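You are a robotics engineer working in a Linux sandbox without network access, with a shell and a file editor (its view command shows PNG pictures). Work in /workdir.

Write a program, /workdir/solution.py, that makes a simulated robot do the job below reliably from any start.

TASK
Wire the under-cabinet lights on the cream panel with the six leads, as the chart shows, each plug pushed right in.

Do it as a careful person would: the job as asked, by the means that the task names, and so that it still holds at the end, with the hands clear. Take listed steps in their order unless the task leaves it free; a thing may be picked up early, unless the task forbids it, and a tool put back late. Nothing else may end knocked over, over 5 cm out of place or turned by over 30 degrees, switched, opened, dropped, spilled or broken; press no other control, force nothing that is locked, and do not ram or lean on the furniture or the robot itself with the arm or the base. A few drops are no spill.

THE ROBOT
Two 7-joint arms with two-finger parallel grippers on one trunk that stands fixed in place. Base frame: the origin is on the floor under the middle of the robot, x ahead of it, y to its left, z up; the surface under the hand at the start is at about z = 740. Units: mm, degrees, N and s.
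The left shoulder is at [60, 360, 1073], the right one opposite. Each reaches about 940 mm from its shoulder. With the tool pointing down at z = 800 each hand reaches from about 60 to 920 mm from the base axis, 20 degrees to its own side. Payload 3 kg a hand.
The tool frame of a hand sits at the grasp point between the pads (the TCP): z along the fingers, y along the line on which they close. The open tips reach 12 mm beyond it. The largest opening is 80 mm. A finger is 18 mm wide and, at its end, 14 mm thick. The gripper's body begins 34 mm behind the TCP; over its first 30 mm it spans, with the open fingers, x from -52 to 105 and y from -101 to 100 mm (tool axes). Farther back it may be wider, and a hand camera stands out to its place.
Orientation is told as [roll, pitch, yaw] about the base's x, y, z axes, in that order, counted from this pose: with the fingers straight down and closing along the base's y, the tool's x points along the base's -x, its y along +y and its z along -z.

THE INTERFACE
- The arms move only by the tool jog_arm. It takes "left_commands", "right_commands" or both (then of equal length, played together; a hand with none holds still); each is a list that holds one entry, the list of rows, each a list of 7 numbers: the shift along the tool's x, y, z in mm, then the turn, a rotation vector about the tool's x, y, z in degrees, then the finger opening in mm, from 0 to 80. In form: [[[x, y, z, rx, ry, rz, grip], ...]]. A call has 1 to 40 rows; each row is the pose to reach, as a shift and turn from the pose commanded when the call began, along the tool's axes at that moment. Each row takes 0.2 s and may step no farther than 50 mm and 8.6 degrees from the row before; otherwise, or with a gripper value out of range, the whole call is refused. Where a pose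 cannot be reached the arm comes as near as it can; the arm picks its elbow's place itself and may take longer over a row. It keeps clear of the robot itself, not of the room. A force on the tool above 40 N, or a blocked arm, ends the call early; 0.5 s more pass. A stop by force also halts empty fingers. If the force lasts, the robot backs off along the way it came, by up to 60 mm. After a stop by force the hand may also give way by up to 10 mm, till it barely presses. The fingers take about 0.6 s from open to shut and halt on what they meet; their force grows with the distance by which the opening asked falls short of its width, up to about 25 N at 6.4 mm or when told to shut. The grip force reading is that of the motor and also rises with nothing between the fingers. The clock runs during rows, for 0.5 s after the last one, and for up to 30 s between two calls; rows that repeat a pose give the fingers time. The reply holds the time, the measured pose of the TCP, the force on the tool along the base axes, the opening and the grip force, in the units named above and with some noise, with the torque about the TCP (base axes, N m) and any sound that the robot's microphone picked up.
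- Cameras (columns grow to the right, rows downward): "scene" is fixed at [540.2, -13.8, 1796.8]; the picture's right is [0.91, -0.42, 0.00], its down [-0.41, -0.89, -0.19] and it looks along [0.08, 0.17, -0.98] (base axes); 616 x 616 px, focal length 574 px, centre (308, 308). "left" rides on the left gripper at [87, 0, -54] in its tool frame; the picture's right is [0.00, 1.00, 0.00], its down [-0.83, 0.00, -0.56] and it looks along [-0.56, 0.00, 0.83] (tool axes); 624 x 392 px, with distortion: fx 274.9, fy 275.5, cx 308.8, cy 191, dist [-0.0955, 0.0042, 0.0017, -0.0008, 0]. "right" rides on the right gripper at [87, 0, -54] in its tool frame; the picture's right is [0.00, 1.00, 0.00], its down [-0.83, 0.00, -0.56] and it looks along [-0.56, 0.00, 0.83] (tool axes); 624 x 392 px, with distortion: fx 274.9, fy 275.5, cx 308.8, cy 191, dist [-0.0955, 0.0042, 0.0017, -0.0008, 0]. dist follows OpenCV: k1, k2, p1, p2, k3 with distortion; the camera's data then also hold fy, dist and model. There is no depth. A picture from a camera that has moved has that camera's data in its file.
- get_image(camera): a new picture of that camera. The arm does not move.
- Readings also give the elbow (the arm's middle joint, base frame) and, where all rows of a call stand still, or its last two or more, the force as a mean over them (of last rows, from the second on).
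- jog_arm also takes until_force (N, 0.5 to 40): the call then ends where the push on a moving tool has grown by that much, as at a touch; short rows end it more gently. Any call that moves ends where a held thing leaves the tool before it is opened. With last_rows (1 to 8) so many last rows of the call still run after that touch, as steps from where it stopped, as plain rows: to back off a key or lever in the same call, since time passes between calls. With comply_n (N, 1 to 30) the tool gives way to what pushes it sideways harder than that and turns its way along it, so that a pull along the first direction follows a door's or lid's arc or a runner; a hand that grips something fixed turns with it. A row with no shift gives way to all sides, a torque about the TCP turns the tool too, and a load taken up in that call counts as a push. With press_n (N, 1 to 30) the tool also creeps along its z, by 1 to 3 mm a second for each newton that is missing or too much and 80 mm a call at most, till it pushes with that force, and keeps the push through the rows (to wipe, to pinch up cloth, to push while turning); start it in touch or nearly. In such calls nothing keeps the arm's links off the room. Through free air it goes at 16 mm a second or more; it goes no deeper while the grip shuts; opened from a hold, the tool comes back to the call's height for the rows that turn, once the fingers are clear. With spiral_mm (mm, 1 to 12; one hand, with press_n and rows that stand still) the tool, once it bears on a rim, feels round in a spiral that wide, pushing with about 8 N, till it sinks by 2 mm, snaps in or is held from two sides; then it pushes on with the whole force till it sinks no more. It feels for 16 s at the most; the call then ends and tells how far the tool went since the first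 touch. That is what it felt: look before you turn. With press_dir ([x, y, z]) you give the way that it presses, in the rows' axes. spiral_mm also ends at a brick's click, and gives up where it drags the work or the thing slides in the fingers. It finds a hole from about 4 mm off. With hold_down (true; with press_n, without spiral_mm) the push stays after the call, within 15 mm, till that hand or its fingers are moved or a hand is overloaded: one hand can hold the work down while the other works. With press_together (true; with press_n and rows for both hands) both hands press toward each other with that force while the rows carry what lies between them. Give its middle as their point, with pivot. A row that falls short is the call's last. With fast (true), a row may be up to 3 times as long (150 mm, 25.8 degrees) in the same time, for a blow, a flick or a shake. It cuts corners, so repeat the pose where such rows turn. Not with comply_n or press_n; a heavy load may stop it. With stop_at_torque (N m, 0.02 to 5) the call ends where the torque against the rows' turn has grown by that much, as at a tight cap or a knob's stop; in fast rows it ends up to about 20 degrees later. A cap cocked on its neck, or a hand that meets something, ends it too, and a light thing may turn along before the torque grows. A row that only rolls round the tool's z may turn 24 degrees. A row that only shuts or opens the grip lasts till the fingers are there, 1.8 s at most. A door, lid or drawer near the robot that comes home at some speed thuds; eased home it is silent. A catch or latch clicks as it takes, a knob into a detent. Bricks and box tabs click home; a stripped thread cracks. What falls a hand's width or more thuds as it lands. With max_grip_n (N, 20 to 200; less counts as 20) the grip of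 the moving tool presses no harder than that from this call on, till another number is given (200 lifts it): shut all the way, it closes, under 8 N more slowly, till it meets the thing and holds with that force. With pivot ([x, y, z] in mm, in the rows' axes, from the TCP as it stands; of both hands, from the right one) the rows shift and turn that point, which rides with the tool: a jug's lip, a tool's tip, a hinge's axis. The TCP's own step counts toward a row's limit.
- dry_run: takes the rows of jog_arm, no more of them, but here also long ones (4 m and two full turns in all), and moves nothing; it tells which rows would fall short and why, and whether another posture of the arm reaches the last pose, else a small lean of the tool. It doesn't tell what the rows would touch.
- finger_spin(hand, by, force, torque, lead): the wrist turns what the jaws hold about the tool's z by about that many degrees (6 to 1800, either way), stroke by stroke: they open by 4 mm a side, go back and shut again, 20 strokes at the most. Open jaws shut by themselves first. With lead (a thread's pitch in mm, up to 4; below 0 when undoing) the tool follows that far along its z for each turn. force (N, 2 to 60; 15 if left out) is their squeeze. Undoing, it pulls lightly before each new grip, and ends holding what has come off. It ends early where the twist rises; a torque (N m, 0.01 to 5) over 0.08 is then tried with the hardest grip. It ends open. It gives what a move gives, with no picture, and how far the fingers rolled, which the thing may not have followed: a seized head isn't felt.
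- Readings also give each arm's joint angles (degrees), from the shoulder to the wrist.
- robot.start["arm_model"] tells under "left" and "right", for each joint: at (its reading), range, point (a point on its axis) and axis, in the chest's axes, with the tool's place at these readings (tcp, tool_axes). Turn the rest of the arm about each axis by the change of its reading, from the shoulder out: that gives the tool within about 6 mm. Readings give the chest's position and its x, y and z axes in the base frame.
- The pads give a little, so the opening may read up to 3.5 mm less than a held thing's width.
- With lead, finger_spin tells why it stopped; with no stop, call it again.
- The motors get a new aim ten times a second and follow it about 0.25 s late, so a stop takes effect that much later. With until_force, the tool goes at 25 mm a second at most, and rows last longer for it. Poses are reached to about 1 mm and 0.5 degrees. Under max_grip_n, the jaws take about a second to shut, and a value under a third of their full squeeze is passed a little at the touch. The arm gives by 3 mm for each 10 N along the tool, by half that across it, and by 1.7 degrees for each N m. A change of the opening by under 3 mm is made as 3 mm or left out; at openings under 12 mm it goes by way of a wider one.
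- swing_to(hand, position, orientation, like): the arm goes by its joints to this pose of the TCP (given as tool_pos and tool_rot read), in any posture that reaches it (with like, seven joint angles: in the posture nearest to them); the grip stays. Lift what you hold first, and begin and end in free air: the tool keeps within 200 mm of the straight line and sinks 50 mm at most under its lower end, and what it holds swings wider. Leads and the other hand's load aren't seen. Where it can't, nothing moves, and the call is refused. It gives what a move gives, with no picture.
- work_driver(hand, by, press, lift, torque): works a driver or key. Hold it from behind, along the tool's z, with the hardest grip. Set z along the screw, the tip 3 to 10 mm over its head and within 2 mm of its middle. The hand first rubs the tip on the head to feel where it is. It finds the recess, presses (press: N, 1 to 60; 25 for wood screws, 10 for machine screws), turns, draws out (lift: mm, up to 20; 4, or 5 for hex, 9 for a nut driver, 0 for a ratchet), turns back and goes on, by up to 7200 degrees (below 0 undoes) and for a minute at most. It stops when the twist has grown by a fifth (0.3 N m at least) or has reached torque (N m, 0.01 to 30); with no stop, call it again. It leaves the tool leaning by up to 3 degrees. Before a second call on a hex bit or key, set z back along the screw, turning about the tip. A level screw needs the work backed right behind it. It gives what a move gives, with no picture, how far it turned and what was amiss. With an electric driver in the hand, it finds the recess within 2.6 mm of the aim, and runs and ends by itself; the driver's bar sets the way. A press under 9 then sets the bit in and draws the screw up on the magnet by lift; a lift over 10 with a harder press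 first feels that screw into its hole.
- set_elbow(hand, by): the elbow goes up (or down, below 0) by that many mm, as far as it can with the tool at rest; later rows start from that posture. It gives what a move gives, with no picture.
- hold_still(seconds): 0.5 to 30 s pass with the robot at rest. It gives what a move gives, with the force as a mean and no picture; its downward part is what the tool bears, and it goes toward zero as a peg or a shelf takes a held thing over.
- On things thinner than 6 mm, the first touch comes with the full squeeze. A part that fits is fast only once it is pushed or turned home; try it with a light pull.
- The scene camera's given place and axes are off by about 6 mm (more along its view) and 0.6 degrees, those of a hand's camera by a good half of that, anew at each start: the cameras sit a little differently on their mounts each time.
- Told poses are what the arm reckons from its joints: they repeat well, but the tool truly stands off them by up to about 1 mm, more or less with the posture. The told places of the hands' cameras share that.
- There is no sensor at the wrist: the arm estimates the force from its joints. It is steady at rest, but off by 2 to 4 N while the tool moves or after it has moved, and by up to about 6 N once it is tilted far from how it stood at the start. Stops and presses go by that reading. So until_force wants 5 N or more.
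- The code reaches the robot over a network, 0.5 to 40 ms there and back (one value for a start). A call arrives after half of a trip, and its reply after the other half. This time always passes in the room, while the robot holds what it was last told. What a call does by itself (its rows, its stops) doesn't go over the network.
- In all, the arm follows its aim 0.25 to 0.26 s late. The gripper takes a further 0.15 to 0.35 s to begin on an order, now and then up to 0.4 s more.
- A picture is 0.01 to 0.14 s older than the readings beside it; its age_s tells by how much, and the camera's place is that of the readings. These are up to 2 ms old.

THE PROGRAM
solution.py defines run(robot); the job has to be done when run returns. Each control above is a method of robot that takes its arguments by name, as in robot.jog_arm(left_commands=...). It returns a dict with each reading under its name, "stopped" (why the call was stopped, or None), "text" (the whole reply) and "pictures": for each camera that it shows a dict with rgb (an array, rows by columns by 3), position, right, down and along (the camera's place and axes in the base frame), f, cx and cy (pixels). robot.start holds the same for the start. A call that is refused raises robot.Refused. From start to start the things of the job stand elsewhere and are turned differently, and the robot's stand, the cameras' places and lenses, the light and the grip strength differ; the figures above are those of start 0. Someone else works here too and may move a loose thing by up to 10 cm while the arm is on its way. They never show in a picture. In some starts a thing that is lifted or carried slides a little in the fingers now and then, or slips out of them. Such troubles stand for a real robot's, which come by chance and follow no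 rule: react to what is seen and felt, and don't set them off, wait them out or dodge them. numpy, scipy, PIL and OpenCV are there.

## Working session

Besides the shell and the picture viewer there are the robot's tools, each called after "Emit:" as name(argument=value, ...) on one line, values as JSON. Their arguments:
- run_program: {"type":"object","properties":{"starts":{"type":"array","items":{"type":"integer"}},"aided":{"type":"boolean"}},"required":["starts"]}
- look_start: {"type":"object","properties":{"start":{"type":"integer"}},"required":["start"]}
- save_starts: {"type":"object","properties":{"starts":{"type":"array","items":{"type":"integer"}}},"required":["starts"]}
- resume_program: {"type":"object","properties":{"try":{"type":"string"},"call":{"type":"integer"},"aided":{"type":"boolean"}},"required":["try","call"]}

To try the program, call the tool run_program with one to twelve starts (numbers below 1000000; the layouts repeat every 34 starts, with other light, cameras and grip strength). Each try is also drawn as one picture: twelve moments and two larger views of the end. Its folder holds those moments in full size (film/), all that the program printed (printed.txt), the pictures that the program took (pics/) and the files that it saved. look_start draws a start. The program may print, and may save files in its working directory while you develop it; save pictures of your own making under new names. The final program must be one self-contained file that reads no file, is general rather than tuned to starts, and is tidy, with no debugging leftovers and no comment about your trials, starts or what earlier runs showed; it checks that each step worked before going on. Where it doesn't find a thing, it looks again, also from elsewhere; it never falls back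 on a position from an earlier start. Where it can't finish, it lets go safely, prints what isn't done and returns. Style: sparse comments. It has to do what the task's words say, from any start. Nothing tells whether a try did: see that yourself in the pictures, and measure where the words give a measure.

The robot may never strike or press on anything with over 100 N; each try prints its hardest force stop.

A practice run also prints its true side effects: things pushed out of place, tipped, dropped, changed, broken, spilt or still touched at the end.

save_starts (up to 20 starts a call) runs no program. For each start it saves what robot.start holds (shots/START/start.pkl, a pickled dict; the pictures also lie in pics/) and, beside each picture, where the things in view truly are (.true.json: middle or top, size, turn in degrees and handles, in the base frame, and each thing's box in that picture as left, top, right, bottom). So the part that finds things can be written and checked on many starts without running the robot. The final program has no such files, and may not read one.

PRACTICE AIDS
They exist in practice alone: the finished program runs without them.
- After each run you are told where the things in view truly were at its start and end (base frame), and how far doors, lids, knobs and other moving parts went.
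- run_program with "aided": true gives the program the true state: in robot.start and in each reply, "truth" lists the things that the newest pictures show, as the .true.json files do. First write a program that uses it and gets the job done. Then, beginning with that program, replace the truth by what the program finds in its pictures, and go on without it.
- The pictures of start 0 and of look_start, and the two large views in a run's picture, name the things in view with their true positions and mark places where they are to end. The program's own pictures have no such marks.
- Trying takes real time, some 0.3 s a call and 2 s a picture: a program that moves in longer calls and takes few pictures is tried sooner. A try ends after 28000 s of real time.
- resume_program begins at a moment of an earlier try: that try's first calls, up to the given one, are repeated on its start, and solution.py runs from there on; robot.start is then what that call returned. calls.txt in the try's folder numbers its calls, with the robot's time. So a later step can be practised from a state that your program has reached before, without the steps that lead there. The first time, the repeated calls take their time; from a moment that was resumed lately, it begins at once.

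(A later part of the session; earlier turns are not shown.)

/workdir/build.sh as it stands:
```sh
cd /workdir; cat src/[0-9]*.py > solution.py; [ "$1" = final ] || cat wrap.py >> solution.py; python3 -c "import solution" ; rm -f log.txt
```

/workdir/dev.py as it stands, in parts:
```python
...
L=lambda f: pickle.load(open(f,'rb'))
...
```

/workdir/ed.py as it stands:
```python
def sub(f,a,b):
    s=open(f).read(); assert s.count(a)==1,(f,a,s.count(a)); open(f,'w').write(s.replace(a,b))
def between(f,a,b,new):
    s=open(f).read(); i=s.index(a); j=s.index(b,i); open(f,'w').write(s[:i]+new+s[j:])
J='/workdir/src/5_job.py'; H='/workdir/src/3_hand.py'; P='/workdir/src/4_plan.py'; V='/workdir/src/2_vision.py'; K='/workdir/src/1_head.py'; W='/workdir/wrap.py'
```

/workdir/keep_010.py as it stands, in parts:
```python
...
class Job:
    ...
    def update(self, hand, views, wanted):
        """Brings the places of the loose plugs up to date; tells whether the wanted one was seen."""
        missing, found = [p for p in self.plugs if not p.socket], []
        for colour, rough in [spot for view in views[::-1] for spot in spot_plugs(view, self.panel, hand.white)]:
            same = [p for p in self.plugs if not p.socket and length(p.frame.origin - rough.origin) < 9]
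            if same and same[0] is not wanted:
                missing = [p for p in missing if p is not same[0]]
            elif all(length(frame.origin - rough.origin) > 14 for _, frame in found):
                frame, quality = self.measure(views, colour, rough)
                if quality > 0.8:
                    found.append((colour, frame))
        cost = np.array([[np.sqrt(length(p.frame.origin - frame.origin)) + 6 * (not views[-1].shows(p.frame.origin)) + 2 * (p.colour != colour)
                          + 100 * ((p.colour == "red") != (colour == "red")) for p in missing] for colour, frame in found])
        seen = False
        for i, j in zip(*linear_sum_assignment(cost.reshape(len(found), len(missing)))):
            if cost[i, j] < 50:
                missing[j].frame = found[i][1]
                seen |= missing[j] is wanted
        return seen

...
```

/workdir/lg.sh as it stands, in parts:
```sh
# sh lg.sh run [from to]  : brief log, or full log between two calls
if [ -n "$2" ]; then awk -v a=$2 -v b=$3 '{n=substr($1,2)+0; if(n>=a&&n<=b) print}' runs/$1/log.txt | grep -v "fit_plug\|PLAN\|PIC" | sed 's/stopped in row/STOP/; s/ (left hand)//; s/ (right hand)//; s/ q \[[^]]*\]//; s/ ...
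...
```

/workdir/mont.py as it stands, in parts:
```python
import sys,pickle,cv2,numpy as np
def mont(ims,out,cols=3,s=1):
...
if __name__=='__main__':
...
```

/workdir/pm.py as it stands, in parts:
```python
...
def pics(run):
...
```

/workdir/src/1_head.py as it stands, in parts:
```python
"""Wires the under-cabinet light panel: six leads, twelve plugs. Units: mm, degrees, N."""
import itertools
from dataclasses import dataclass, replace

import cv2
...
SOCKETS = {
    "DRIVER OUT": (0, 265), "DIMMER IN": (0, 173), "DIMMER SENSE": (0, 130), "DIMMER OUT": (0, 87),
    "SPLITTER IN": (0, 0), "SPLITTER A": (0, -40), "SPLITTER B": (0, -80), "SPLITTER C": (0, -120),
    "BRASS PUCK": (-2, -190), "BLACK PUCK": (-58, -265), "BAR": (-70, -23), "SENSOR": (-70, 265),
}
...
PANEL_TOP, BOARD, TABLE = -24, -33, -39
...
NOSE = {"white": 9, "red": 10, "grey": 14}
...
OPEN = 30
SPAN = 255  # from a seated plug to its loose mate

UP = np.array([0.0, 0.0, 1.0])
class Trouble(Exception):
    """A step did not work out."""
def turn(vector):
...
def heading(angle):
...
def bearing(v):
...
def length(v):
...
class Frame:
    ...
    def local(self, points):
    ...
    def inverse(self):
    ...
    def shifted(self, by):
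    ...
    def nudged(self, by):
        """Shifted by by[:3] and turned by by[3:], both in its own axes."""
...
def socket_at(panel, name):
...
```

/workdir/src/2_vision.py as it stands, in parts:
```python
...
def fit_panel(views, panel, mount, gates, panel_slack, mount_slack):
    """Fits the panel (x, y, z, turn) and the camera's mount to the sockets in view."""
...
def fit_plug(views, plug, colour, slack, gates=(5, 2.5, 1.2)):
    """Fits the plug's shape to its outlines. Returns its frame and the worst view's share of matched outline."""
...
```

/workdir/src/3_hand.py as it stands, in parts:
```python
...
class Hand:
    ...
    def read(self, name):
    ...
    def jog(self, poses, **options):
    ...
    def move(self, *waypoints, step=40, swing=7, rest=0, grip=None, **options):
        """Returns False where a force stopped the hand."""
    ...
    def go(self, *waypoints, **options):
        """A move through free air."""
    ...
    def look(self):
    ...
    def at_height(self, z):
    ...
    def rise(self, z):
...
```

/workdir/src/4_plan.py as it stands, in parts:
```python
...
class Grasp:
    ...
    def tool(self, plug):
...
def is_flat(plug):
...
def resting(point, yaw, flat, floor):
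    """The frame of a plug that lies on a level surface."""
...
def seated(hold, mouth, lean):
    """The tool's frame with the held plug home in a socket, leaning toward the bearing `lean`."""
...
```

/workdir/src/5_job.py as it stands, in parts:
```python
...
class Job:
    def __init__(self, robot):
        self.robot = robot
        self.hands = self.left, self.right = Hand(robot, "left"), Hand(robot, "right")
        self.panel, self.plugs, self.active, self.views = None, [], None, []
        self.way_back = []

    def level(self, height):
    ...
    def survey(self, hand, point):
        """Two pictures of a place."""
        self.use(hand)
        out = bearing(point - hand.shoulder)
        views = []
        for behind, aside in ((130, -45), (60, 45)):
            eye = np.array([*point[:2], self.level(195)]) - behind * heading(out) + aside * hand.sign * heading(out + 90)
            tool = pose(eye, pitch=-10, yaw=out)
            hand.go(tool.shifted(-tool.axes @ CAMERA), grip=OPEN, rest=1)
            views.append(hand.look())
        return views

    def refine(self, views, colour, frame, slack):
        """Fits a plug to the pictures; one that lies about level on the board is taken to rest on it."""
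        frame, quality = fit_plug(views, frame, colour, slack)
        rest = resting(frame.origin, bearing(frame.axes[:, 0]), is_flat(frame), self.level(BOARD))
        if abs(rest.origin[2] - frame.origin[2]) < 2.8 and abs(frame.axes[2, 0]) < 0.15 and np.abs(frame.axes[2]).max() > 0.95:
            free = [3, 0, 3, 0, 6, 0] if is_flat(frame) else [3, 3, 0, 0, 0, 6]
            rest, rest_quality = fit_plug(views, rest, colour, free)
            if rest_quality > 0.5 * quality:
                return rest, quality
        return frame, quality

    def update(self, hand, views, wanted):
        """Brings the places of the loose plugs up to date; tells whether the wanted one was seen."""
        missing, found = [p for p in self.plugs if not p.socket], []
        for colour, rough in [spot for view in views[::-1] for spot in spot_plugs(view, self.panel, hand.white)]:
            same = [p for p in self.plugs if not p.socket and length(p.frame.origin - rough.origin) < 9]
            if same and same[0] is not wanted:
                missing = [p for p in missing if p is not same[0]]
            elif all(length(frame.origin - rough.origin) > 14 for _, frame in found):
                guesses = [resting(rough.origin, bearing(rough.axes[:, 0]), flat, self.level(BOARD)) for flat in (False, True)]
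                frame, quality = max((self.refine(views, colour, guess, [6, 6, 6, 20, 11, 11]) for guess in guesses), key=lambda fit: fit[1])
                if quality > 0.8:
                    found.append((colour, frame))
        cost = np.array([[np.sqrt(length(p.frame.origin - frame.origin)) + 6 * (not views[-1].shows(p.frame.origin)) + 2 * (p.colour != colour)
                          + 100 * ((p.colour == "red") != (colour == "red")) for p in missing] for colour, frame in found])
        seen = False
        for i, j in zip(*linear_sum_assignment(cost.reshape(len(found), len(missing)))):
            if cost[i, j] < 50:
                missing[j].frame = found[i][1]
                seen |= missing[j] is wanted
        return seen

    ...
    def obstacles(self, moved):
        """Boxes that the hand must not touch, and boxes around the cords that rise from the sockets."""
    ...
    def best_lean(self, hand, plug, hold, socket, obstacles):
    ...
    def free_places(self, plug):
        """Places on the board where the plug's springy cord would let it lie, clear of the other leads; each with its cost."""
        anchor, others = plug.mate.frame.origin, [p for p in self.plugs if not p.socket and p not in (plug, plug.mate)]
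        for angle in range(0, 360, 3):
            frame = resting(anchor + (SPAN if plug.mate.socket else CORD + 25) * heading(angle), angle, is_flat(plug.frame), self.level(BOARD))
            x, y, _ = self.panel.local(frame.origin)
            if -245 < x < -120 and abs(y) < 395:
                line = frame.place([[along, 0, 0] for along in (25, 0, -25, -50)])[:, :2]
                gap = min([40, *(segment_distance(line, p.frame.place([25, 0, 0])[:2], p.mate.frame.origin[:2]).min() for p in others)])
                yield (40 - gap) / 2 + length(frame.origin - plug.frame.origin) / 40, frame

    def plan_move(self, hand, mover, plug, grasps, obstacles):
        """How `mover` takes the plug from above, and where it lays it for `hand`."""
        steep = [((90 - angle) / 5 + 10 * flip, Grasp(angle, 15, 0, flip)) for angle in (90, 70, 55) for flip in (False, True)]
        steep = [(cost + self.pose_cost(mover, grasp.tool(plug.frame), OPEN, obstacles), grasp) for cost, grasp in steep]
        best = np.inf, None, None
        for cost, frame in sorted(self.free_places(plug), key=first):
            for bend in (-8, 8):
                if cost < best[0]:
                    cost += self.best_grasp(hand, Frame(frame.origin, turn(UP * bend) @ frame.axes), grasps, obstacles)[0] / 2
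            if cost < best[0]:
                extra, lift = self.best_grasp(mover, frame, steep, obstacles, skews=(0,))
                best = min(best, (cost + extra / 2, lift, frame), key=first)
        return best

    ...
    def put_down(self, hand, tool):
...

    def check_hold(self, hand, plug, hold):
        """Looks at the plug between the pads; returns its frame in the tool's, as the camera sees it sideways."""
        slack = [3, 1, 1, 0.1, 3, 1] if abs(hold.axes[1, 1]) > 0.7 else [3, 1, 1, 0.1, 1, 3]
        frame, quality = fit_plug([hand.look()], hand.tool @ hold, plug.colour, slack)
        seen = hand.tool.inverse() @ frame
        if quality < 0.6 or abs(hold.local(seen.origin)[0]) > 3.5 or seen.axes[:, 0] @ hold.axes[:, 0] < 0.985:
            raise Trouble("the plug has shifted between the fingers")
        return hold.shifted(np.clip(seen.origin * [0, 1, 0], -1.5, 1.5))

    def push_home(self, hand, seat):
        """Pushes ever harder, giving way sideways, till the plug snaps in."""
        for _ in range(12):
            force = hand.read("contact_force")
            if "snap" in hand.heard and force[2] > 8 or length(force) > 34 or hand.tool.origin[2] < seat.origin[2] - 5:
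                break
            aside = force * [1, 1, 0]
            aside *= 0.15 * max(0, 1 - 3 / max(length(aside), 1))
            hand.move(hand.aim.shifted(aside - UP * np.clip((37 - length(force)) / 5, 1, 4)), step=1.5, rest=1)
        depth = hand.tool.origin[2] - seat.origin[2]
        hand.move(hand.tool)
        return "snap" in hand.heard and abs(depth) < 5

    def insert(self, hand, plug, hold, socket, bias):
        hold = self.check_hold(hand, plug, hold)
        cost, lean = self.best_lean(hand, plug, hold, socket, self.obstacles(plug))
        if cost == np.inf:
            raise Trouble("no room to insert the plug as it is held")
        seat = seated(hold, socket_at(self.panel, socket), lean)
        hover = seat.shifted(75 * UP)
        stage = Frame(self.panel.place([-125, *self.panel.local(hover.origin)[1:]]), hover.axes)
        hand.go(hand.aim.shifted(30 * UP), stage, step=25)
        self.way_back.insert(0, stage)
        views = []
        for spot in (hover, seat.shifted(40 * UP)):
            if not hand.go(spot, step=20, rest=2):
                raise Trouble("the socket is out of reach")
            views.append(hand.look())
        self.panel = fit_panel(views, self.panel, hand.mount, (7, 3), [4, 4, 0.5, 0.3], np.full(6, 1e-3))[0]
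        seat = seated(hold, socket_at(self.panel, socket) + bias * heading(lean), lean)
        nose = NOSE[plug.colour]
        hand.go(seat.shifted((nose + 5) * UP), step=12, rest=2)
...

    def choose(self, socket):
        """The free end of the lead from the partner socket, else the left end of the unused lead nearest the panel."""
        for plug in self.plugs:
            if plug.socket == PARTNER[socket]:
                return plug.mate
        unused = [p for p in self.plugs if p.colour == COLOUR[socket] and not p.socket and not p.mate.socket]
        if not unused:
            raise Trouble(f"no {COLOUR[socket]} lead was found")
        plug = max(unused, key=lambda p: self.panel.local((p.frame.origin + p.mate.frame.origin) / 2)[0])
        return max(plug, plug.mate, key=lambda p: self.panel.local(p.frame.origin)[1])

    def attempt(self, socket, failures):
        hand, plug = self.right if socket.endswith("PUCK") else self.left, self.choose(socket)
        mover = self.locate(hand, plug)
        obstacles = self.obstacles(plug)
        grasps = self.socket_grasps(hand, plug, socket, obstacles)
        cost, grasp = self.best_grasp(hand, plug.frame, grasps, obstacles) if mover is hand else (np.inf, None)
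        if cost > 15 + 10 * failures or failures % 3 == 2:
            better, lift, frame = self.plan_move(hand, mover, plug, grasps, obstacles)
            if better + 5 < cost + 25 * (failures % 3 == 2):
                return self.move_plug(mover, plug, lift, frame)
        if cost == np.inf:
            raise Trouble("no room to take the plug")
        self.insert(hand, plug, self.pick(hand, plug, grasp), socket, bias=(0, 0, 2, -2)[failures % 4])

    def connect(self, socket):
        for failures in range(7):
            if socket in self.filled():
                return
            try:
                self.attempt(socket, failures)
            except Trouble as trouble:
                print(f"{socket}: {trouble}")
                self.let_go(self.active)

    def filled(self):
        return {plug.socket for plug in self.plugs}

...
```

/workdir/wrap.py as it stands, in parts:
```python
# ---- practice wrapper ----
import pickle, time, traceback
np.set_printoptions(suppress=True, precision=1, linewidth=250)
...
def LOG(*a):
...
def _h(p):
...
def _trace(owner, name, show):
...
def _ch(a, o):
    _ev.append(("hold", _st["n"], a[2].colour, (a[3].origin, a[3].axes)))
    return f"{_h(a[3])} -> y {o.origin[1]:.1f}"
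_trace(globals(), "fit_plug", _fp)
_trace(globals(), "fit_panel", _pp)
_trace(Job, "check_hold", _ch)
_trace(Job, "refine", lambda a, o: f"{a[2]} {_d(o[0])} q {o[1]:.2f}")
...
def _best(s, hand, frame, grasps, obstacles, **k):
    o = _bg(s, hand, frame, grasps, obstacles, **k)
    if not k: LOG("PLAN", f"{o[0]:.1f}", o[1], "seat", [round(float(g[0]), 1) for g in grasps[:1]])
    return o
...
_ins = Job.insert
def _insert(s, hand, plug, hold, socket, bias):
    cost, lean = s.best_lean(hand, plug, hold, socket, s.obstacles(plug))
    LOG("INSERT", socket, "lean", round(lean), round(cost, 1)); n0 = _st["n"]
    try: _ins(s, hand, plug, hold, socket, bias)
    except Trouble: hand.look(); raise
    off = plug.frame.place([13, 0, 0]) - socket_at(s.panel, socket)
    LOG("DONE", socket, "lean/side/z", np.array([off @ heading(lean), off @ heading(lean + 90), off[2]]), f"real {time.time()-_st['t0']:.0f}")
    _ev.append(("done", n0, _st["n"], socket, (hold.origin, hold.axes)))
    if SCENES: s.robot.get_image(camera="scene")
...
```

View /workdir/v/a.png

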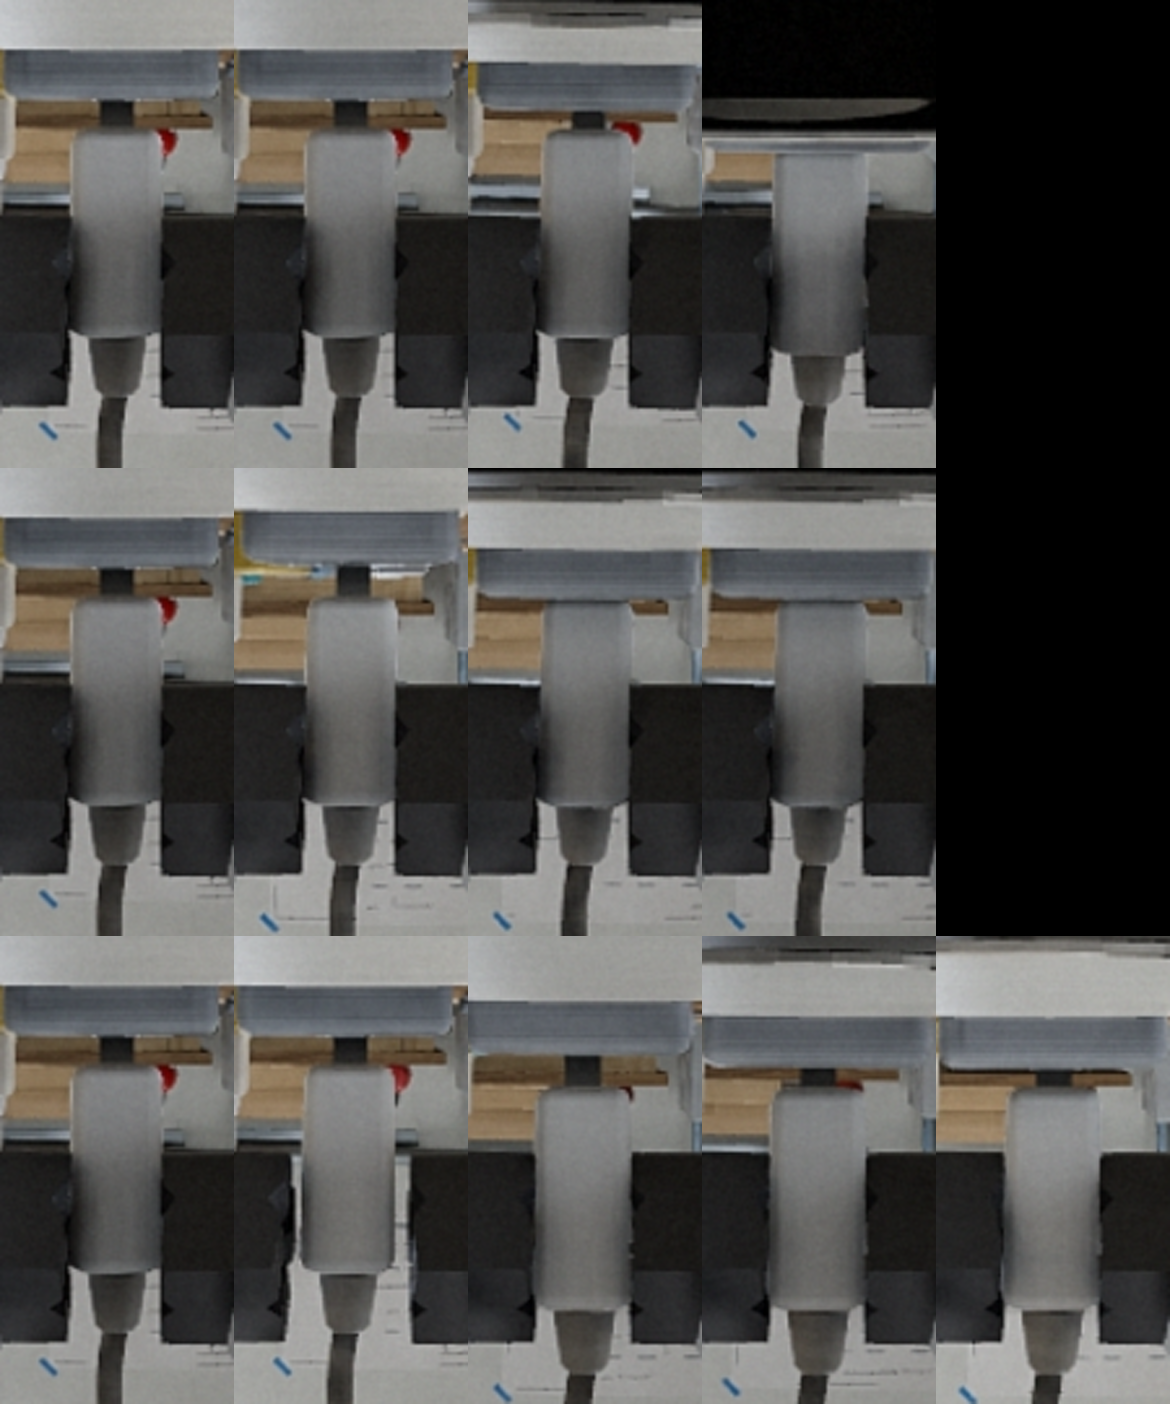

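```bash
cd /workdir && python3 t9.py 018_start0 018_start4 018_start8 018_start22 | cut -c1-150; cat > t13.py <<'E'
from dev import *
np.set_printoptions(precision=1,sign='+',floatmode='fixed')
# panel estimate against the true places of seated plugs in the same picture
for r in sys.argv[1:]:
    ev=L(f'runs/{r}/ev.pkl'); pics={e[1]:e for e in ev if e[0]=='pic'}; s=''
    for e in ev:
        if e[0]!='panel': continue
        P=Frame(*e[2]); truth=pics[e[1][-1]][4]; d=[]
        for t in truth:
            if 'plug' in t['name'] and t['tilt']<3 and t['centre'][2]<793:
                c=np.array(t['centre']); n=min(SOCKETS,key=lambda n:length((socket_at(P,n)-c)[:2])); d.append((socket_at(P,n)-c)[:2])
        s+=f" {e[1][-1]}{pics[e[1][-1]][2][0]}"+(str(np.mean(d,0)) if d else str(P.origin[:2]))+f"z{P.origin[2]-779:+.1f}"
    print(r,s)
E
python3 t13.py 018_start0 018_start4 018_start8 018_start22; for s in 4 8 22; do grep -m2 fit_panel runs/018_start$s/log.txt; done
```

```text
start0 70 l white truth-prior [-0.3 -0.2 +1.4]  fit-prior [+0.1 +0.5 +0.2] q 1.12 tilt true 90 prior 90 fit 87
start0 114 r white truth-prior [+0.1 +0.4 +0.5]  fit-prior [+0.2 +1.0 +0.3] q 1.40 tilt true 90 prior 90 fit 91
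start4 70 l white truth-prior [+1.1 +0.1 +0.2]  fit-prior [-0.1 +0.8 -0.7] q 1.31 tilt true 90 prior 90 fit 90
start4 147 r white truth-prior [+4.3 -0.5 -0.7]  fit-prior [+3.2 +1.3 +0.5] q 1.26 tilt true 90 prior 90 fit 92
start4 217 l white truth-prior [+1.1 +0.3 +0.2]  fit-prior [+0.1 +1.1 +0.6] q 1.29 tilt true 90 prior 90 fit 89
start4 258 l white truth-prior [+0.3 +0.7 +0.6]  fit-prior [-0.7 -0.6 +0.6] q 1.08 tilt true 90 prior 90 fit 87
start4 309 l white truth-prior [+1.7 +0.5 +0.5]  fit-prior [+1.2 -0.4 +1.0] q 1.00 tilt true 90 prior 90 fit 87
start4 339 l red   truth-prior [+0.6 -0.1 -0.3]  fit-prior [-0.6 +1.1 -2.0] q 1.16 tilt true 90 prior 90 fit 89
start4 366 l red   truth-prior [+1.3 +0.5 -1.5]  fit-prior [+0.2 -0.0 -3.7] q 1.25 tilt true 75 prior 74 fit 72
start4 393 l red   truth-prior [+0.4 -0.2 +0.5]  fit-prior [-0.5 +0.8 -1.8] q 1.28 tilt true 90 prior 90 fit 87
start4 419 l red   truth-prior [+1.1 +0.7 +0.6]  fit-prior [-0.3 -0.7 -3.3] q 1.29 tilt true 90 prior 90 fit 89
start4 472 l grey  truth-prior [+1.5 -0.2 +0.2]  fit-prior [-0.4 +0.3 -0.5] q 0.98 tilt true 90 prior 90 fit 86
start4 498 l grey  truth-prior [+1.6 -0.0 +0.6]  fit-prior [+1.3 -1.0 -1.4] q 1.09 tilt true 90 prior 90 fit 94
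start8 70 l white truth-prior [+1.3 -0.2 +1.3]  fit-prior [-0.1 +0.0 +0.8] q 1.24 tilt true 91 prior 90 fit 84
start8 114 r white truth-prior [+1.0 -0.5 -0.2]  fit-prior [-0.3 +0.6 +0.7] q 0.94 tilt true 90 prior 90 fit 85
start8 185 l white truth-prior [+0.6 -0.6 +0.4]  fit-prior [-0.3 +0.3 +0.6] q 1.19 tilt true 90 prior 90 fit 85
start8 289 l white truth-prior [+1.4 +0.4 -0.4]  fit-prior [+1.2 -0.2 +1.1] q 0.98 tilt true 90 prior 90 fit 84
start8 318 l red   truth-prior [+1.3 -0.7 +1.0]  fit-prior [-0.0 +0.3 -1.7] q 1.34 tilt true 90 prior 90 fit 84
start8 346 l red   truth-prior [-3.3 -0.3 -2.7]  fit-prior [-3.2 -0.4 -3.6] q 0.95 tilt true 86 prior 75 fit 75
tart22 66 l white truth-prior [-0.9 -0.4 +0.9]  fit-prior [+0.1 +0.5 -0.5] q 1.37 tilt true 90 prior 90 fit 87
tart22 109 r white truth-prior [-2.3 -0.9 +1.1]  fit-prior [+0.7 +1.2 -0.6] q 1.39 tilt true 90 prior 90 fit 91
tart22 179 l white truth-prior [-0.8 +0.7 -0.1]  fit-prior [-0.2 +1.0 +0.2] q 1.28 tilt true 90 prior 90 fit 88
tart22 250 l white truth-prior [+1.6 +0.2 +0.8]  fit-prior [+0.7 +0.3 +1.2] q 1.05 tilt true 90 prior 90 fit 86
tart22 293 l red   truth-prior [+0.2 +0.0 -0.1]  fit-prior [+0.3 +0.7 -2.1] q 1.33 tilt true 90 prior 88 fit 88
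tart22 319 l red   truth-prior [+0.8 +0.4 -0.5]  fit-prior [-0.4 +0.4 -3.3] q 1.36 tilt true 74 prior 71 fit 71
tart22 347 l red   truth-prior [+0.0 +0.4 -0.6]  fit-prior [+0.2 +0.5 -2.9] q 1.33 tilt true 90 prior 87 fit 85
tart22 371 l red   truth-prior [+1.6 -0.1 +0.9]  fit-prior [-0.1 +0.2 -1.5] q 1.35 tilt true 90 prior 90 fit 90
tart22 419 l grey  truth-prior [+3.1 -0.1 +0.2]  fit-prior [+2.7 +0.4 -0.9] q 0.98 tilt true 90 prior 90 fit 89
tart22 478 l grey  truth-prior [+1.4 +0.2 +0.1]  fit-prior [+0.4 +0.7 -1.3] q 0.74 tilt true 90 prior 90 fit 87
018_start0  12l[+815.6 +135.0]z-0.6 24r[+815.0 +135.8]z-0.3 48l[+815.6 +135.0]z-0.8 75l[+816.5 +134.7]z-0.8 119r[+815.5 +136.6]z-0.5 163r[-0.3 +1.2]z-0.8 214r[+815.9 +136.7]z-0.8 253r[+813.6 +139.4]z-0.7 306r[+814.1 +139.0]z-0.7
018_start4  11l[+815.7 +183.9]z+0.1 23r[+814.3 +186.6]z+0.3 49l[+816.0 +184.3]z+0.0 75l[+815.2 +182.6]z-0.9 152r[+0.8 -7.4]z+0.3 195r[+0.4 -6.4]z+0.3 222l[+1.2 -0.7]z-0.1 264l[+0.8 -1.0]z-0.1 315l[+0.5 -0.5]z-0.0 345l[+0.9 -1.3]z-0.5 371l[+1.2 -0.5]z-0.2 398l[+2.0 -0.6]z-0.1 424l[+1.4 -1.4]z-0.1 477l[+1.8 +0.0]z-0.1 503l[+0.1 -1.1]z-0.2
018_start8  12l[+815.4 +134.3]z-0.3 24r[+816.0 +136.5]z-0.1 48l[+815.7 +134.0]z-0.7 75l[+814.5 +133.9]z-0.6 119r[+1.3 +0.9]z+0.0 161r[+1.2 +1.1]z-0.1 190l[+0.5 -1.4]z-0.3 295l[+0.2 -0.7]z-0.5 324l[-0.2 -0.5]z-0.2 351l[-0.2 -0.7]z-0.2
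018_start22  11l[+790.0 +142.0]z+0.0 11l[+815.2 +135.5]z-0.5 23r[+813.5 +135.6]z-0.6 47l[+815.6 +135.4]z-0.6 71l[+815.7 +135.3]z-0.6 114r[-1.3 +2.0]z+0.3 156r[-1.0 +1.9]z+0.7 184l[-0.2 +0.3]z-0.5 256l[-0.5 +0.5]z-0.6 298l[-0.3 +0.7]z-0.3 324l[-0.4 +0.7]z-0.4 352l[-0.1 +0.7]z-0.6 376l[+0.1 +0.7]z-0.3 424l[-0.5 +0.3]z-0.4 483l[+0.6 +0.9]z-0.6
[11 20s] fit_panel [815.7 183.9 779.1] 0.08 [-2.88, -3.46, -4.42, -0.3, -0.02, 0.1] 25  (1.6)
[23 42s] fit_panel [814.3 186.6 779.3] 0.15 [3.47, 1.95, -5.59, -0.3, 0.14, -0.12] 18  (1.2)
[12 21s] fit_panel [815.4 134.3 778.7] -0.02 [-0.12, 0.02, 2.34, -0.38, 0.16, -0.27] 28  (1.9)
[24 45s] fit_panel [816.  136.5 778.9] 0.02 [2.33, 2.23, -7.21, -0.32, 0.16, -0.04] 13  (0.9)
[11 19s] fit_panel [790. 142. 779.] 0.00 [0.0, 0.0, 0.0, 0.0, 0.0, 0.0] 0 [] (0.4)
[11 19s] fit_panel [815.2 135.5 778.5] -0.07 [1.31, -1.26, -0.49, 0.0, 0.09, -0.39] 23  (1.5)
```

```bash
cd /workdir && sh lg.sh 018_start4 | sed -n 9,32p; grep "fit_panel" runs/018_start4/log.txt | sed -n 5,7p; python3 pm.py 018_start4 3 0.8 113 147 150 152 193 195
```

```text
[86 141s] DONE SPLITTER B lean/side/z [ 2.2 -0.8 1.3] real 180
[93 152s] locate right [660.5 -97.4 754.3] yaw -140.2 (0.5)
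[93 152s] PLAN inf None seat [5.1]
[93 152s] plan_move 33.4 [617.8 -55.2 754.3] yaw -141.0 90, back=15, skew=0 (0.4)
[108 168s] locate right [616. -55.7 754.3] yaw -150.2 (0.4)
[108 168s] PLAN 33.2 50, back=24, skew=24 seat [5.1]
[108 168s] plan_move 32.0 [617.8 -55.2 754.3] yaw -141.0 90, back=15, skew=0 (0.4)
[114 177s] INSERT BRASS PUCK lean 270 16.8
[115 177s] TROUBLE the plug has shifted between the fingers
[125 187s] locate right [613.6 -59.7 754.3] yaw -147.4 (0.4)
[125 187s] PLAN 23.8 45, back=21, skew=24 seat [5.1]
[125 187s] plan_move 32.1 [617.8 -55.2 754.3] yaw -141.0 90, back=15, skew=0 (0.4)
[140 203s] locate right [615.6 -55.2 754.3] yaw -150.8 (0.5)
[140 203s] PLAN 33.4 50, back=24, skew=24 seat [5.1]
[146 212s] INSERT BRASS PUCK lean 270 20.1
[162 242s] DONE BRASS PUCK lean/side/z [-6.9 -1.1 2.8] real 337
[168 249s] locate right [ 682. -162. 754.3] yaw -114.8 (0.4)
[168 249s] PLAN inf None seat [0.4]
[168 249s] plan_move 23.9 [607.9 -84.9 754.3] yaw -144.0 90, back=15, skew=0 (0.4)
[183 267s] locate right [605.8 -85.2 754.3] yaw -153.4 (0.4)
[183 267s] PLAN 11.9 45, back=24, skew=-12 seat [0.4]
[189 275s] INSERT BLACK PUCK lean 270 0.1
[203 304s] DONE BLACK PUCK lean/side/z [-5.6 -0.9 0.3] real 445
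[210 315s] locate left [570. 131.6 754.1] yaw 90.9 (0.4)
[152 219s] fit_panel [815.2 182.6 779.3] -0.24 [3.47, 1.95, -5.59, -0.3, 0.14, -0.12] 0 [] (0.0)
[195 283s] fit_panel [815.2 182.6 779.3] -0.24 [3.47, 1.95, -5.59, -0.3, 0.14, -0.12] 0 [] (0.0)
[222 332s] fit_panel [815.2 188.3 778.9] 0.00 [-2.88, -3.46, -4.42, -0.3, -0.02, 0.1] 6 ['SPLITTER IN', 'SPLITTER A', 'BAR', 'SPLITTER IN', 'SPLITTER A', 'BAR'] (0.3)Traceback (most recent call last):
  File "/workdir/pm.py", line 14, in <module>
    im=cv2.imread(m[int(n)]); cv2.putText(im,str(n),(3,14),0,0.5,(0,255,0),1); ims.append(im)
                  ~^^^^^^^^
KeyError: 113
```

View /workdir/v/a.png

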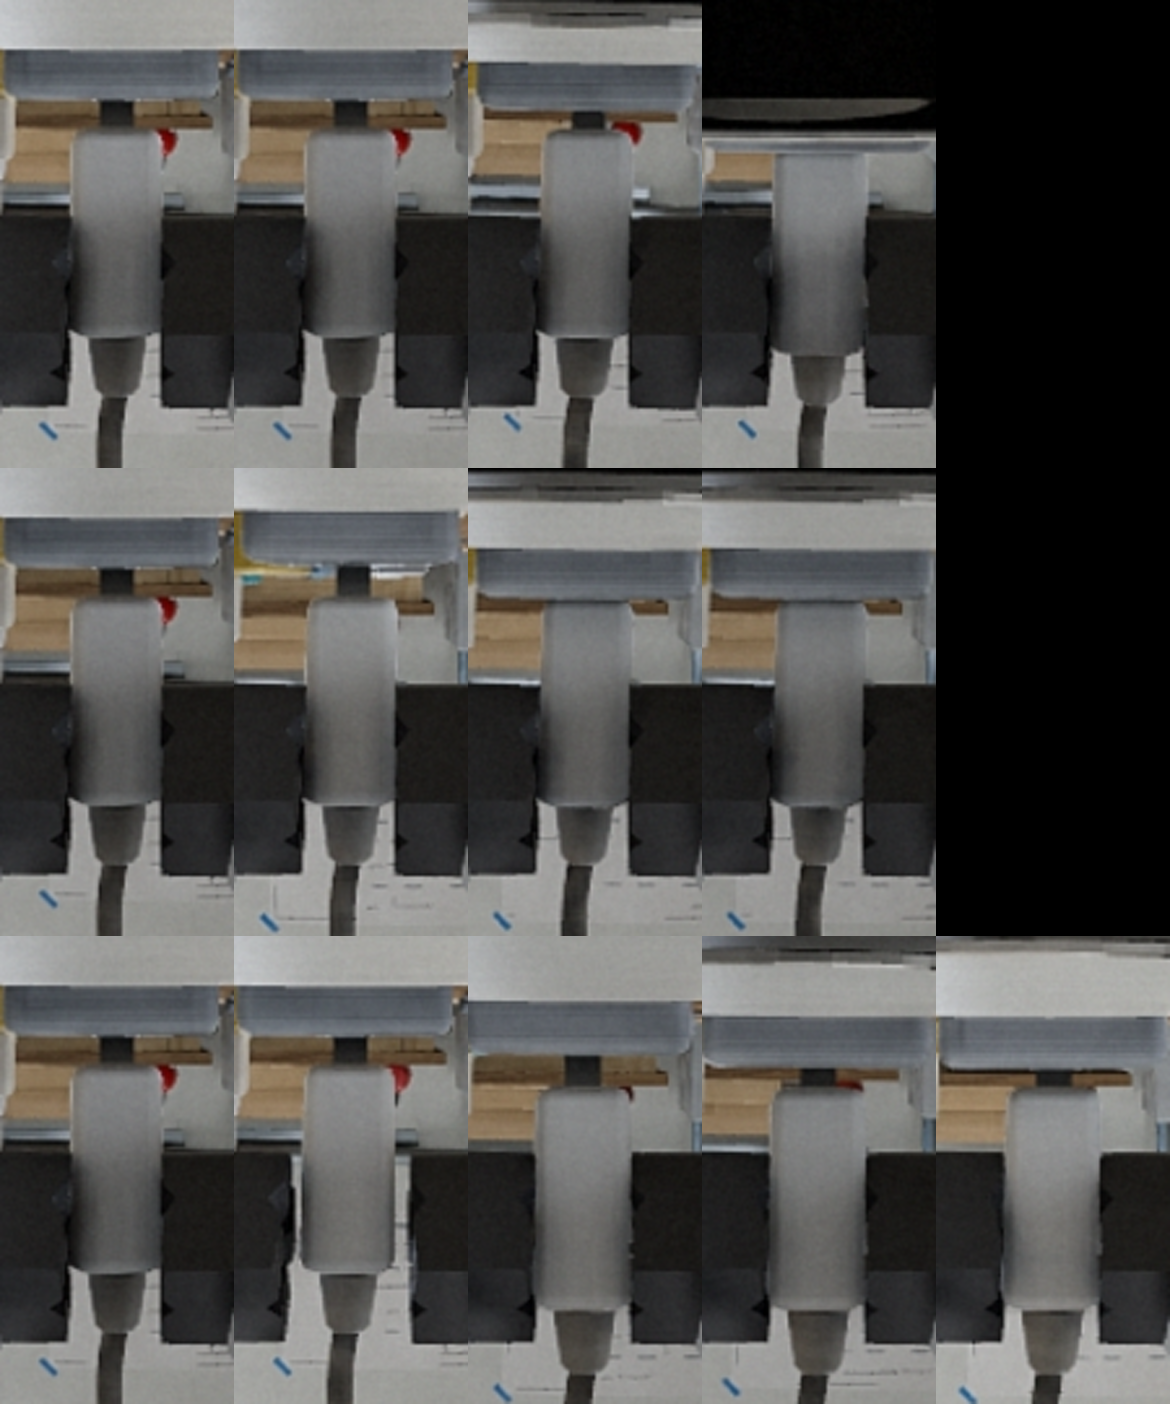

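```bash
cd /workdir && grep -B8 "TROUBLE the plug is no" runs/018_start22/log.txt runs/018_start4/log.txt | grep "fit_plug\|TROUBLE\|locate" | cut -d- -f2- | cut -c1-140 | tail -22; grep "^\[207 " runs/018_start8/log.txt | grep "fit_plug" | cut -c1-140;  python3 pm.py 018_start8 3 0.8 205 207 209; cp v/a.png v/b.png; grep "TROUBLE the plug is no" runs/018_start22/log.txt runs/018_start4/log.txt
```

```text
[216 321s] fit_plug [214, 216] white [624.5 -79.5 753.2] yaw -148.9 el -1.5 roll 109.0 q 1.20 (0.0)
[216 321s] locate left [624.5 -79.5 753.2] yaw -148.9 el -1.5 roll 109.0 (0.4)
[218 326s] fit_plug [214, 216, 218] white [625.2 -80.6 750.5] yaw -145.3 el -8.8 roll 110.6 q 0.23 (0.1)
runs/018_start22/log.txt:[218 326s] TROUBLE the plug is no longer where it was
[227 338s] fit_plug [223, 225, 227] white [624.3 -79.5 753.7] yaw -143.5 el -10.1 roll 110.1 q 0.12 (0.1)
runs/018_start22/log.txt:[227 338s] TROUBLE the plug is no longer where it was
[234 345s] fit_plug [232, 234] white [624.8 -79.8 752.3] yaw -146.9 el -5.2 roll 108.6 q 1.09 (0.0)
[234 345s] locate left [624.8 -79.8 752.3] yaw -146.9 el -5.2 roll 108.6 (0.4)
[236 349s] fit_plug [232, 234, 236] white [625.3 -80.5 750.6] yaw -145.3 el -8.1 roll 109.4 q 0.41 (0.1)
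runs/018_start22/log.txt:[236 349s] TROUBLE the plug is no longer where it was
[399 602s] fit_plug [397, 399] grey [671.2 509.3 754.7] yaw 88.9 el -2.4 roll 65.6 q 1.19 (0.0)
[399 602s] locate left [671.2 509.3 754.7] yaw 88.9 el -2.4 roll 65.6 (1.5)
[401 607s] fit_plug [397, 399, 401] grey [670.4 509.4 755.6] yaw 91.8 el 1.4 roll 66.5 q 0.00 (0.1)
runs/018_start22/log.txt:[401 607s] TROUBLE the plug is no longer where it was
[448 712s] fit_plug [446, 448] grey [675.7 563.5 753.3] yaw 84.7 el -8.2 roll 66.2 q 1.19 (0.0)
[448 712s] locate left [675.7 563.5 753.3] yaw 84.7 el -8.2 roll 66.2 (1.3)
[450 718s] fit_plug [446, 448, 450] grey [676.1 563.5 752.6] yaw 83.5 el -10.8 roll 66.7 q 0.04 (0.1)
runs/018_start4/log.txt:[450 718s] TROUBLE the plug is no longer where it was
[207 328s] fit_plug [205, 207] white [639.9 -89.4 754.2] yaw -150.6 el -2.5 roll -2.3 q 1.09 (0.0)
[207 328s] fit_plug [205, 207] white [640.1 -89.7 753.7] yaw -152.2 el 0.0 roll -0.0 q 1.07 (0.0)
[207 328s] fit_plug [205, 207] white [640.2 -89.8 753.5] yaw -153.8 el 1.6 roll 110.7 q 1.10 (0.0)
runs/018_start22/log.txt:[218 326s] TROUBLE the plug is no longer where it was
runs/018_start22/log.txt:[227 338s] TROUBLE the plug is no longer where it was
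runs/018_start22/log.txt:[236 349s] TROUBLE the plug is no longer where it was
runs/018_start22/log.txt:[401 607s] TROUBLE the plug is no longer where it was
runs/018_start4/log.txt:[450 718s] TROUBLE the plug is no longer where it was
```

View /workdir/v/b.png

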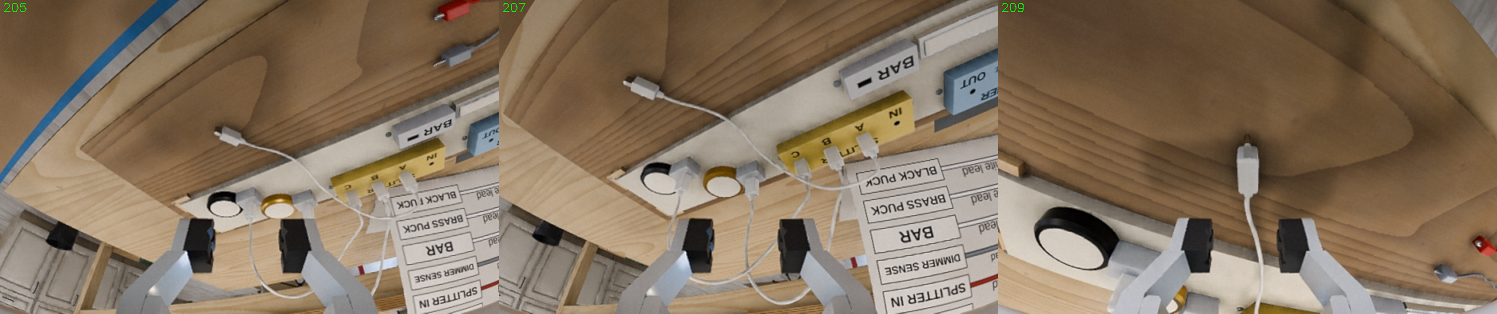

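```bash
cd /workdir && python3 - <<'E'
from ed import *
sub(K,"SPAN = 255  # from a seated plug to its loose mate","SPAN = 255  # from a seated plug to its loose mate\nCURL = -13  # by which the springy cord turns that mate")
between(J,"    def refine(","    def update(",'''    def refine(self, views, colour, frame, slack):
        """Fits a plug to the pictures; one that lies about level on the board is taken to rest on it."""
        frame, quality = fit_plug(views, frame, colour, slack)
        rest = resting(frame.origin, bearing(frame.axes[:, 0]), is_flat(frame), self.level(BOARD))
        if abs(rest.origin[2] - frame.origin[2]) < 2.8 and abs(frame.axes[2, 0]) < 0.15:
            free = [3, 0, 3, 0, 6, 0] if is_flat(frame) else [3, 3, 0, 0, 0, 6]
            rest, rest_quality = fit_plug(views, rest, colour, free)
            if rest_quality > max(0.5 * quality, 0.7):
                return rest, rest_quality
        return frame, quality

    def measure(self, views, colour, rough):
        """The likelier of the two ways that a plug can lie."""
        def score(fit):
            roll = np.degrees(np.arctan2(*sorted(np.abs(fit[0].axes[2, 1:]))))
            return fit[1] - roll / 50

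        guesses = [resting(rough.origin, bearing(rough.axes[:, 0]), flat, self.level(BOARD)) for flat in (False, True)]
        return max((self.refine(views, colour, guess, [6, 6, 6, 20, 11, 11]) for guess in guesses), key=score)

''')
between(J,"                guesses = [resting(rough","                if quality > 0.8:","                frame, quality = self.measure(views, colour, rough)\n")
sub(J,"""        for behind, aside in ((130, -45), (60, 45)):
            eye = np.array([*point[:2], self.level(195)]) - behind * heading(out) + aside * hand.sign * heading(out + 90)""",
"""        for behind, aside in ((130, -45), (60, 45)):
            eye = np.array([*point[:2], self.level(195)]) - behind * heading(out) + aside * self.vantage * heading(out + 90)""")
sub(J,"        self.way_back = []\n","        self.way_back, self.vantage = [], 1\n")
sub(J,"""angle, is_flat(plug.frame), self.level(BOARD))
            x, y""","""angle + CURL * bool(plug.mate.socket),
                            is_flat(plug.frame), self.level(BOARD))
            x, y""")
sub(J,"for bend in (-8, 8):","for bend in (-6, 6):")
between(J,"    def check_hold","    def choose(",'''    def check_hold(self, hand, plug, hold):
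        """Looks at the plug between the pads; returns its frame in the tool's, as the camera sees it."""
        slack = [3, 1, 1, 0.1, 3, 1] if abs(hold.axes[1, 1]) > 0.7 else [3, 1, 1, 0.1, 1, 3]
        frame, quality = fit_plug([hand.look()], hand.tool @ hold, plug.colour, slack)
        seen = hand.tool.inverse() @ frame
        slid = hold.local(seen.origin)[0]
        if quality < 0.6 or abs(slid) > 5 or seen.axes[:, 0] @ hold.axes[:, 0] < 0.985:
            raise Trouble("the plug has shifted between the fingers")
        return hold.shifted(slid * hold.axes[:, 0] + np.clip(seen.origin * [0, 1, 0], -1.2, 1.2))

    def sight(self, hand, seat):
        """Comes down toward the socket and measures the panel anew, for it has some play."""
        views = []
        for height in (75, 40):
            if not hand.go(seat.shifted(height * UP), step=20, rest=2):
                raise Trouble("the socket is out of reach")
            views.append(hand.look())
        self.panel = fit_panel(views, self.panel, hand.mount, (11, 6, 3), [5, 5, 0.5, 0.3], np.full(6, 1e-3))[0]

    def push(self, hand, seat, limit):
        """Pushes ever harder, up to the limit; tells whether the plug has snapped in."""
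        for _ in range(12):
            force = hand.read("contact_force")
            if force[2] > (8 if "snap" in hand.heard else limit) or length(force) > 35 or hand.tool.origin[2] < seat.origin[2] - 7:
                break
            hand.move(hand.aim.shifted(-UP * np.clip((37 - length(force)) / 5, 1.2, 4)), step=1.5, rest=1)
        return "snap" in hand.heard

    def push_home(self, hand, seat, lean, nose):
        """Feels for the hole and pushes the plug in, rocking it where it jams."""
        def depth():
            return seat.origin[2] + nose - hand.tool.origin[2]

        hand.go(seat.shifted((nose + 8) * UP), step=12, rest=2)
        hand.heard = ""
        hand.move(seat.shifted(-3 * UP), step=1.5, until_force=7)
        if depth() < nose - 5:
            hand.jog([hand.aim] * 5, press_n=15, spiral_mm=4, press_dir=(-UP @ hand.aim.axes).tolist())
            hand.aim = hand.tool
        found, tilt_axis = hand.tool.origin, heading(lean + 90)
        drift = (found - seat.origin) @ heading(lean)
        back = -np.sign(drift)
        for shift in (back * np.clip(abs(drift) - 2.5, 0, 3), 4 * back, -4 * back, 7 * back, -7 * back):
            place = found + shift * heading(lean) + UP * (hand.tool.origin[2] - found[2] - 4 * (abs(shift) > 3))
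            hand.move(Frame(place, turn(tilt_axis * min(0.8 * shift, 0.2 * shift)) @ seat.axes), step=2, swing=1.5, rest=1)
            if self.push(hand, seat, 31 if depth() > nose - 7 else 20) or depth() < nose - 7:
                break
        hand.move(hand.tool)
        return "snap" in hand.heard

    def insert(self, hand, plug, hold, socket, biases):
        hold = self.check_hold(hand, plug, hold)
        cost, lean = self.best_lean(hand, plug, hold, socket, self.obstacles(plug))
        if cost == np.inf:
            raise Trouble("no room to insert the plug as it is held")
        hover = seated(hold, socket_at(self.panel, socket), lean).shifted(75 * UP)
        stage = Frame(self.panel.place([-125, *self.panel.local(hover.origin)[1:]]), hover.axes)
        hand.go(hand.aim.shifted(30 * UP), stage, step=25)
        self.way_back.insert(0, stage)
        for bias in biases:
            self.sight(hand, seated(hold, socket_at(self.panel, socket), lean))
            seat = seated(hold, socket_at(self.panel, socket) + bias * heading(lean), lean)
            if self.push_home(hand, seat, lean, NOSE[plug.colour]):
                break
            hand.move(hand.aim.shifted(2 * UP), rest=1)
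            if not hand.move(hand.aim.shifted(20 * UP), step=1.5, until_force=7):
                self.jammed.add(socket)
                break
        else:
            raise Trouble("the plug did not go in")
        plug.socket, plug.frame = socket, hand.tool @ hold
        hand.move(grip=hand.read("opening") + 11, rest=1)
        hand.go(hand.aim.nudged([0, 0, -45, 0, 0, 0]), step=15)
        hand.rise(self.level(170))
        pull = (plug.mate.frame.origin - plug.frame.origin) * [1, 1, 0]
        if not plug.mate.socket and length(pull) > SPAN:
            plug.mate.frame = plug.mate.frame.shifted(pull * (SPAN / length(pull) - 1))

    def let_go(self, hand):
        """Lays a held plug back where it was taken, opens the fingers and lifts the hand."""
        with suppress(Trouble):
            if hand.grip == 0 and hand.read("opening") > 5:
                *way, tool = self.way_back
                if len(way) > 1:
                    hand.go(hand.at_height(way[0].origin[2]), *way, step=20)
                self.put_down(hand, tool)
        hand.move(grip=max(hand.grip, OPEN), rest=1)
        with suppress(Trouble):
            hand.rise(self.level(140))

''')
sub(J,"socket, bias=(0, 0, 2, -2)[failures % 4])","socket, biases=(0, 2.5 * (-1) ** failures))")
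sub(J,"        self.way_back, self.vantage = [], 1\n","        self.way_back, self.vantage, self.jammed = [], 1, set()\n")
sub(J,"""                self.let_go(self.active)

""","""                self.let_go(self.active)
                self.vantage *= -1

""")
sub(K,"import itertools\n","import itertools\nfrom contextlib import suppress\n")
sub(W,"def _insert(s, hand, plug, hold, socket, bias):","def _insert(s, hand, plug, hold, socket, biases):")
sub(W,"_ins(s, hand, plug, hold, socket, bias)\n","_ins(s, hand, plug, hold, socket, biases)\n")
sub(W,'''    if not k: LOG("PLAN"''','''    if sys._getframe(1).f_code.co_name == "attempt": LOG("PLAN"''')
sub(W,"import pickle, time, traceback","import pickle, sys, time, traceback")
sub(W,'''_trace(Job, "check_hold", _ch)''','''_trace(Job, "check_hold", _ch)''')
sub(W,'''f"{_h(a[3])} -> y {o.origin[1]:.1f}"''','''f"{_h(a[3])} -> {a[3].local(o.origin)}"''')
E
sh build.sh && python3 - <<'E'
import numpy as np
exec(open('/workdir/dev.py').read())
# sign check of the rocking tilt: a shift toward the lean must tip the hand toward the lean
lean=90; z=-UP; R=turn(heading(lean+90)*5); print(R@UP, heading(lean))
E
```

```text
[0.   0.09 1.  ] [0. 1. 0.]
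```

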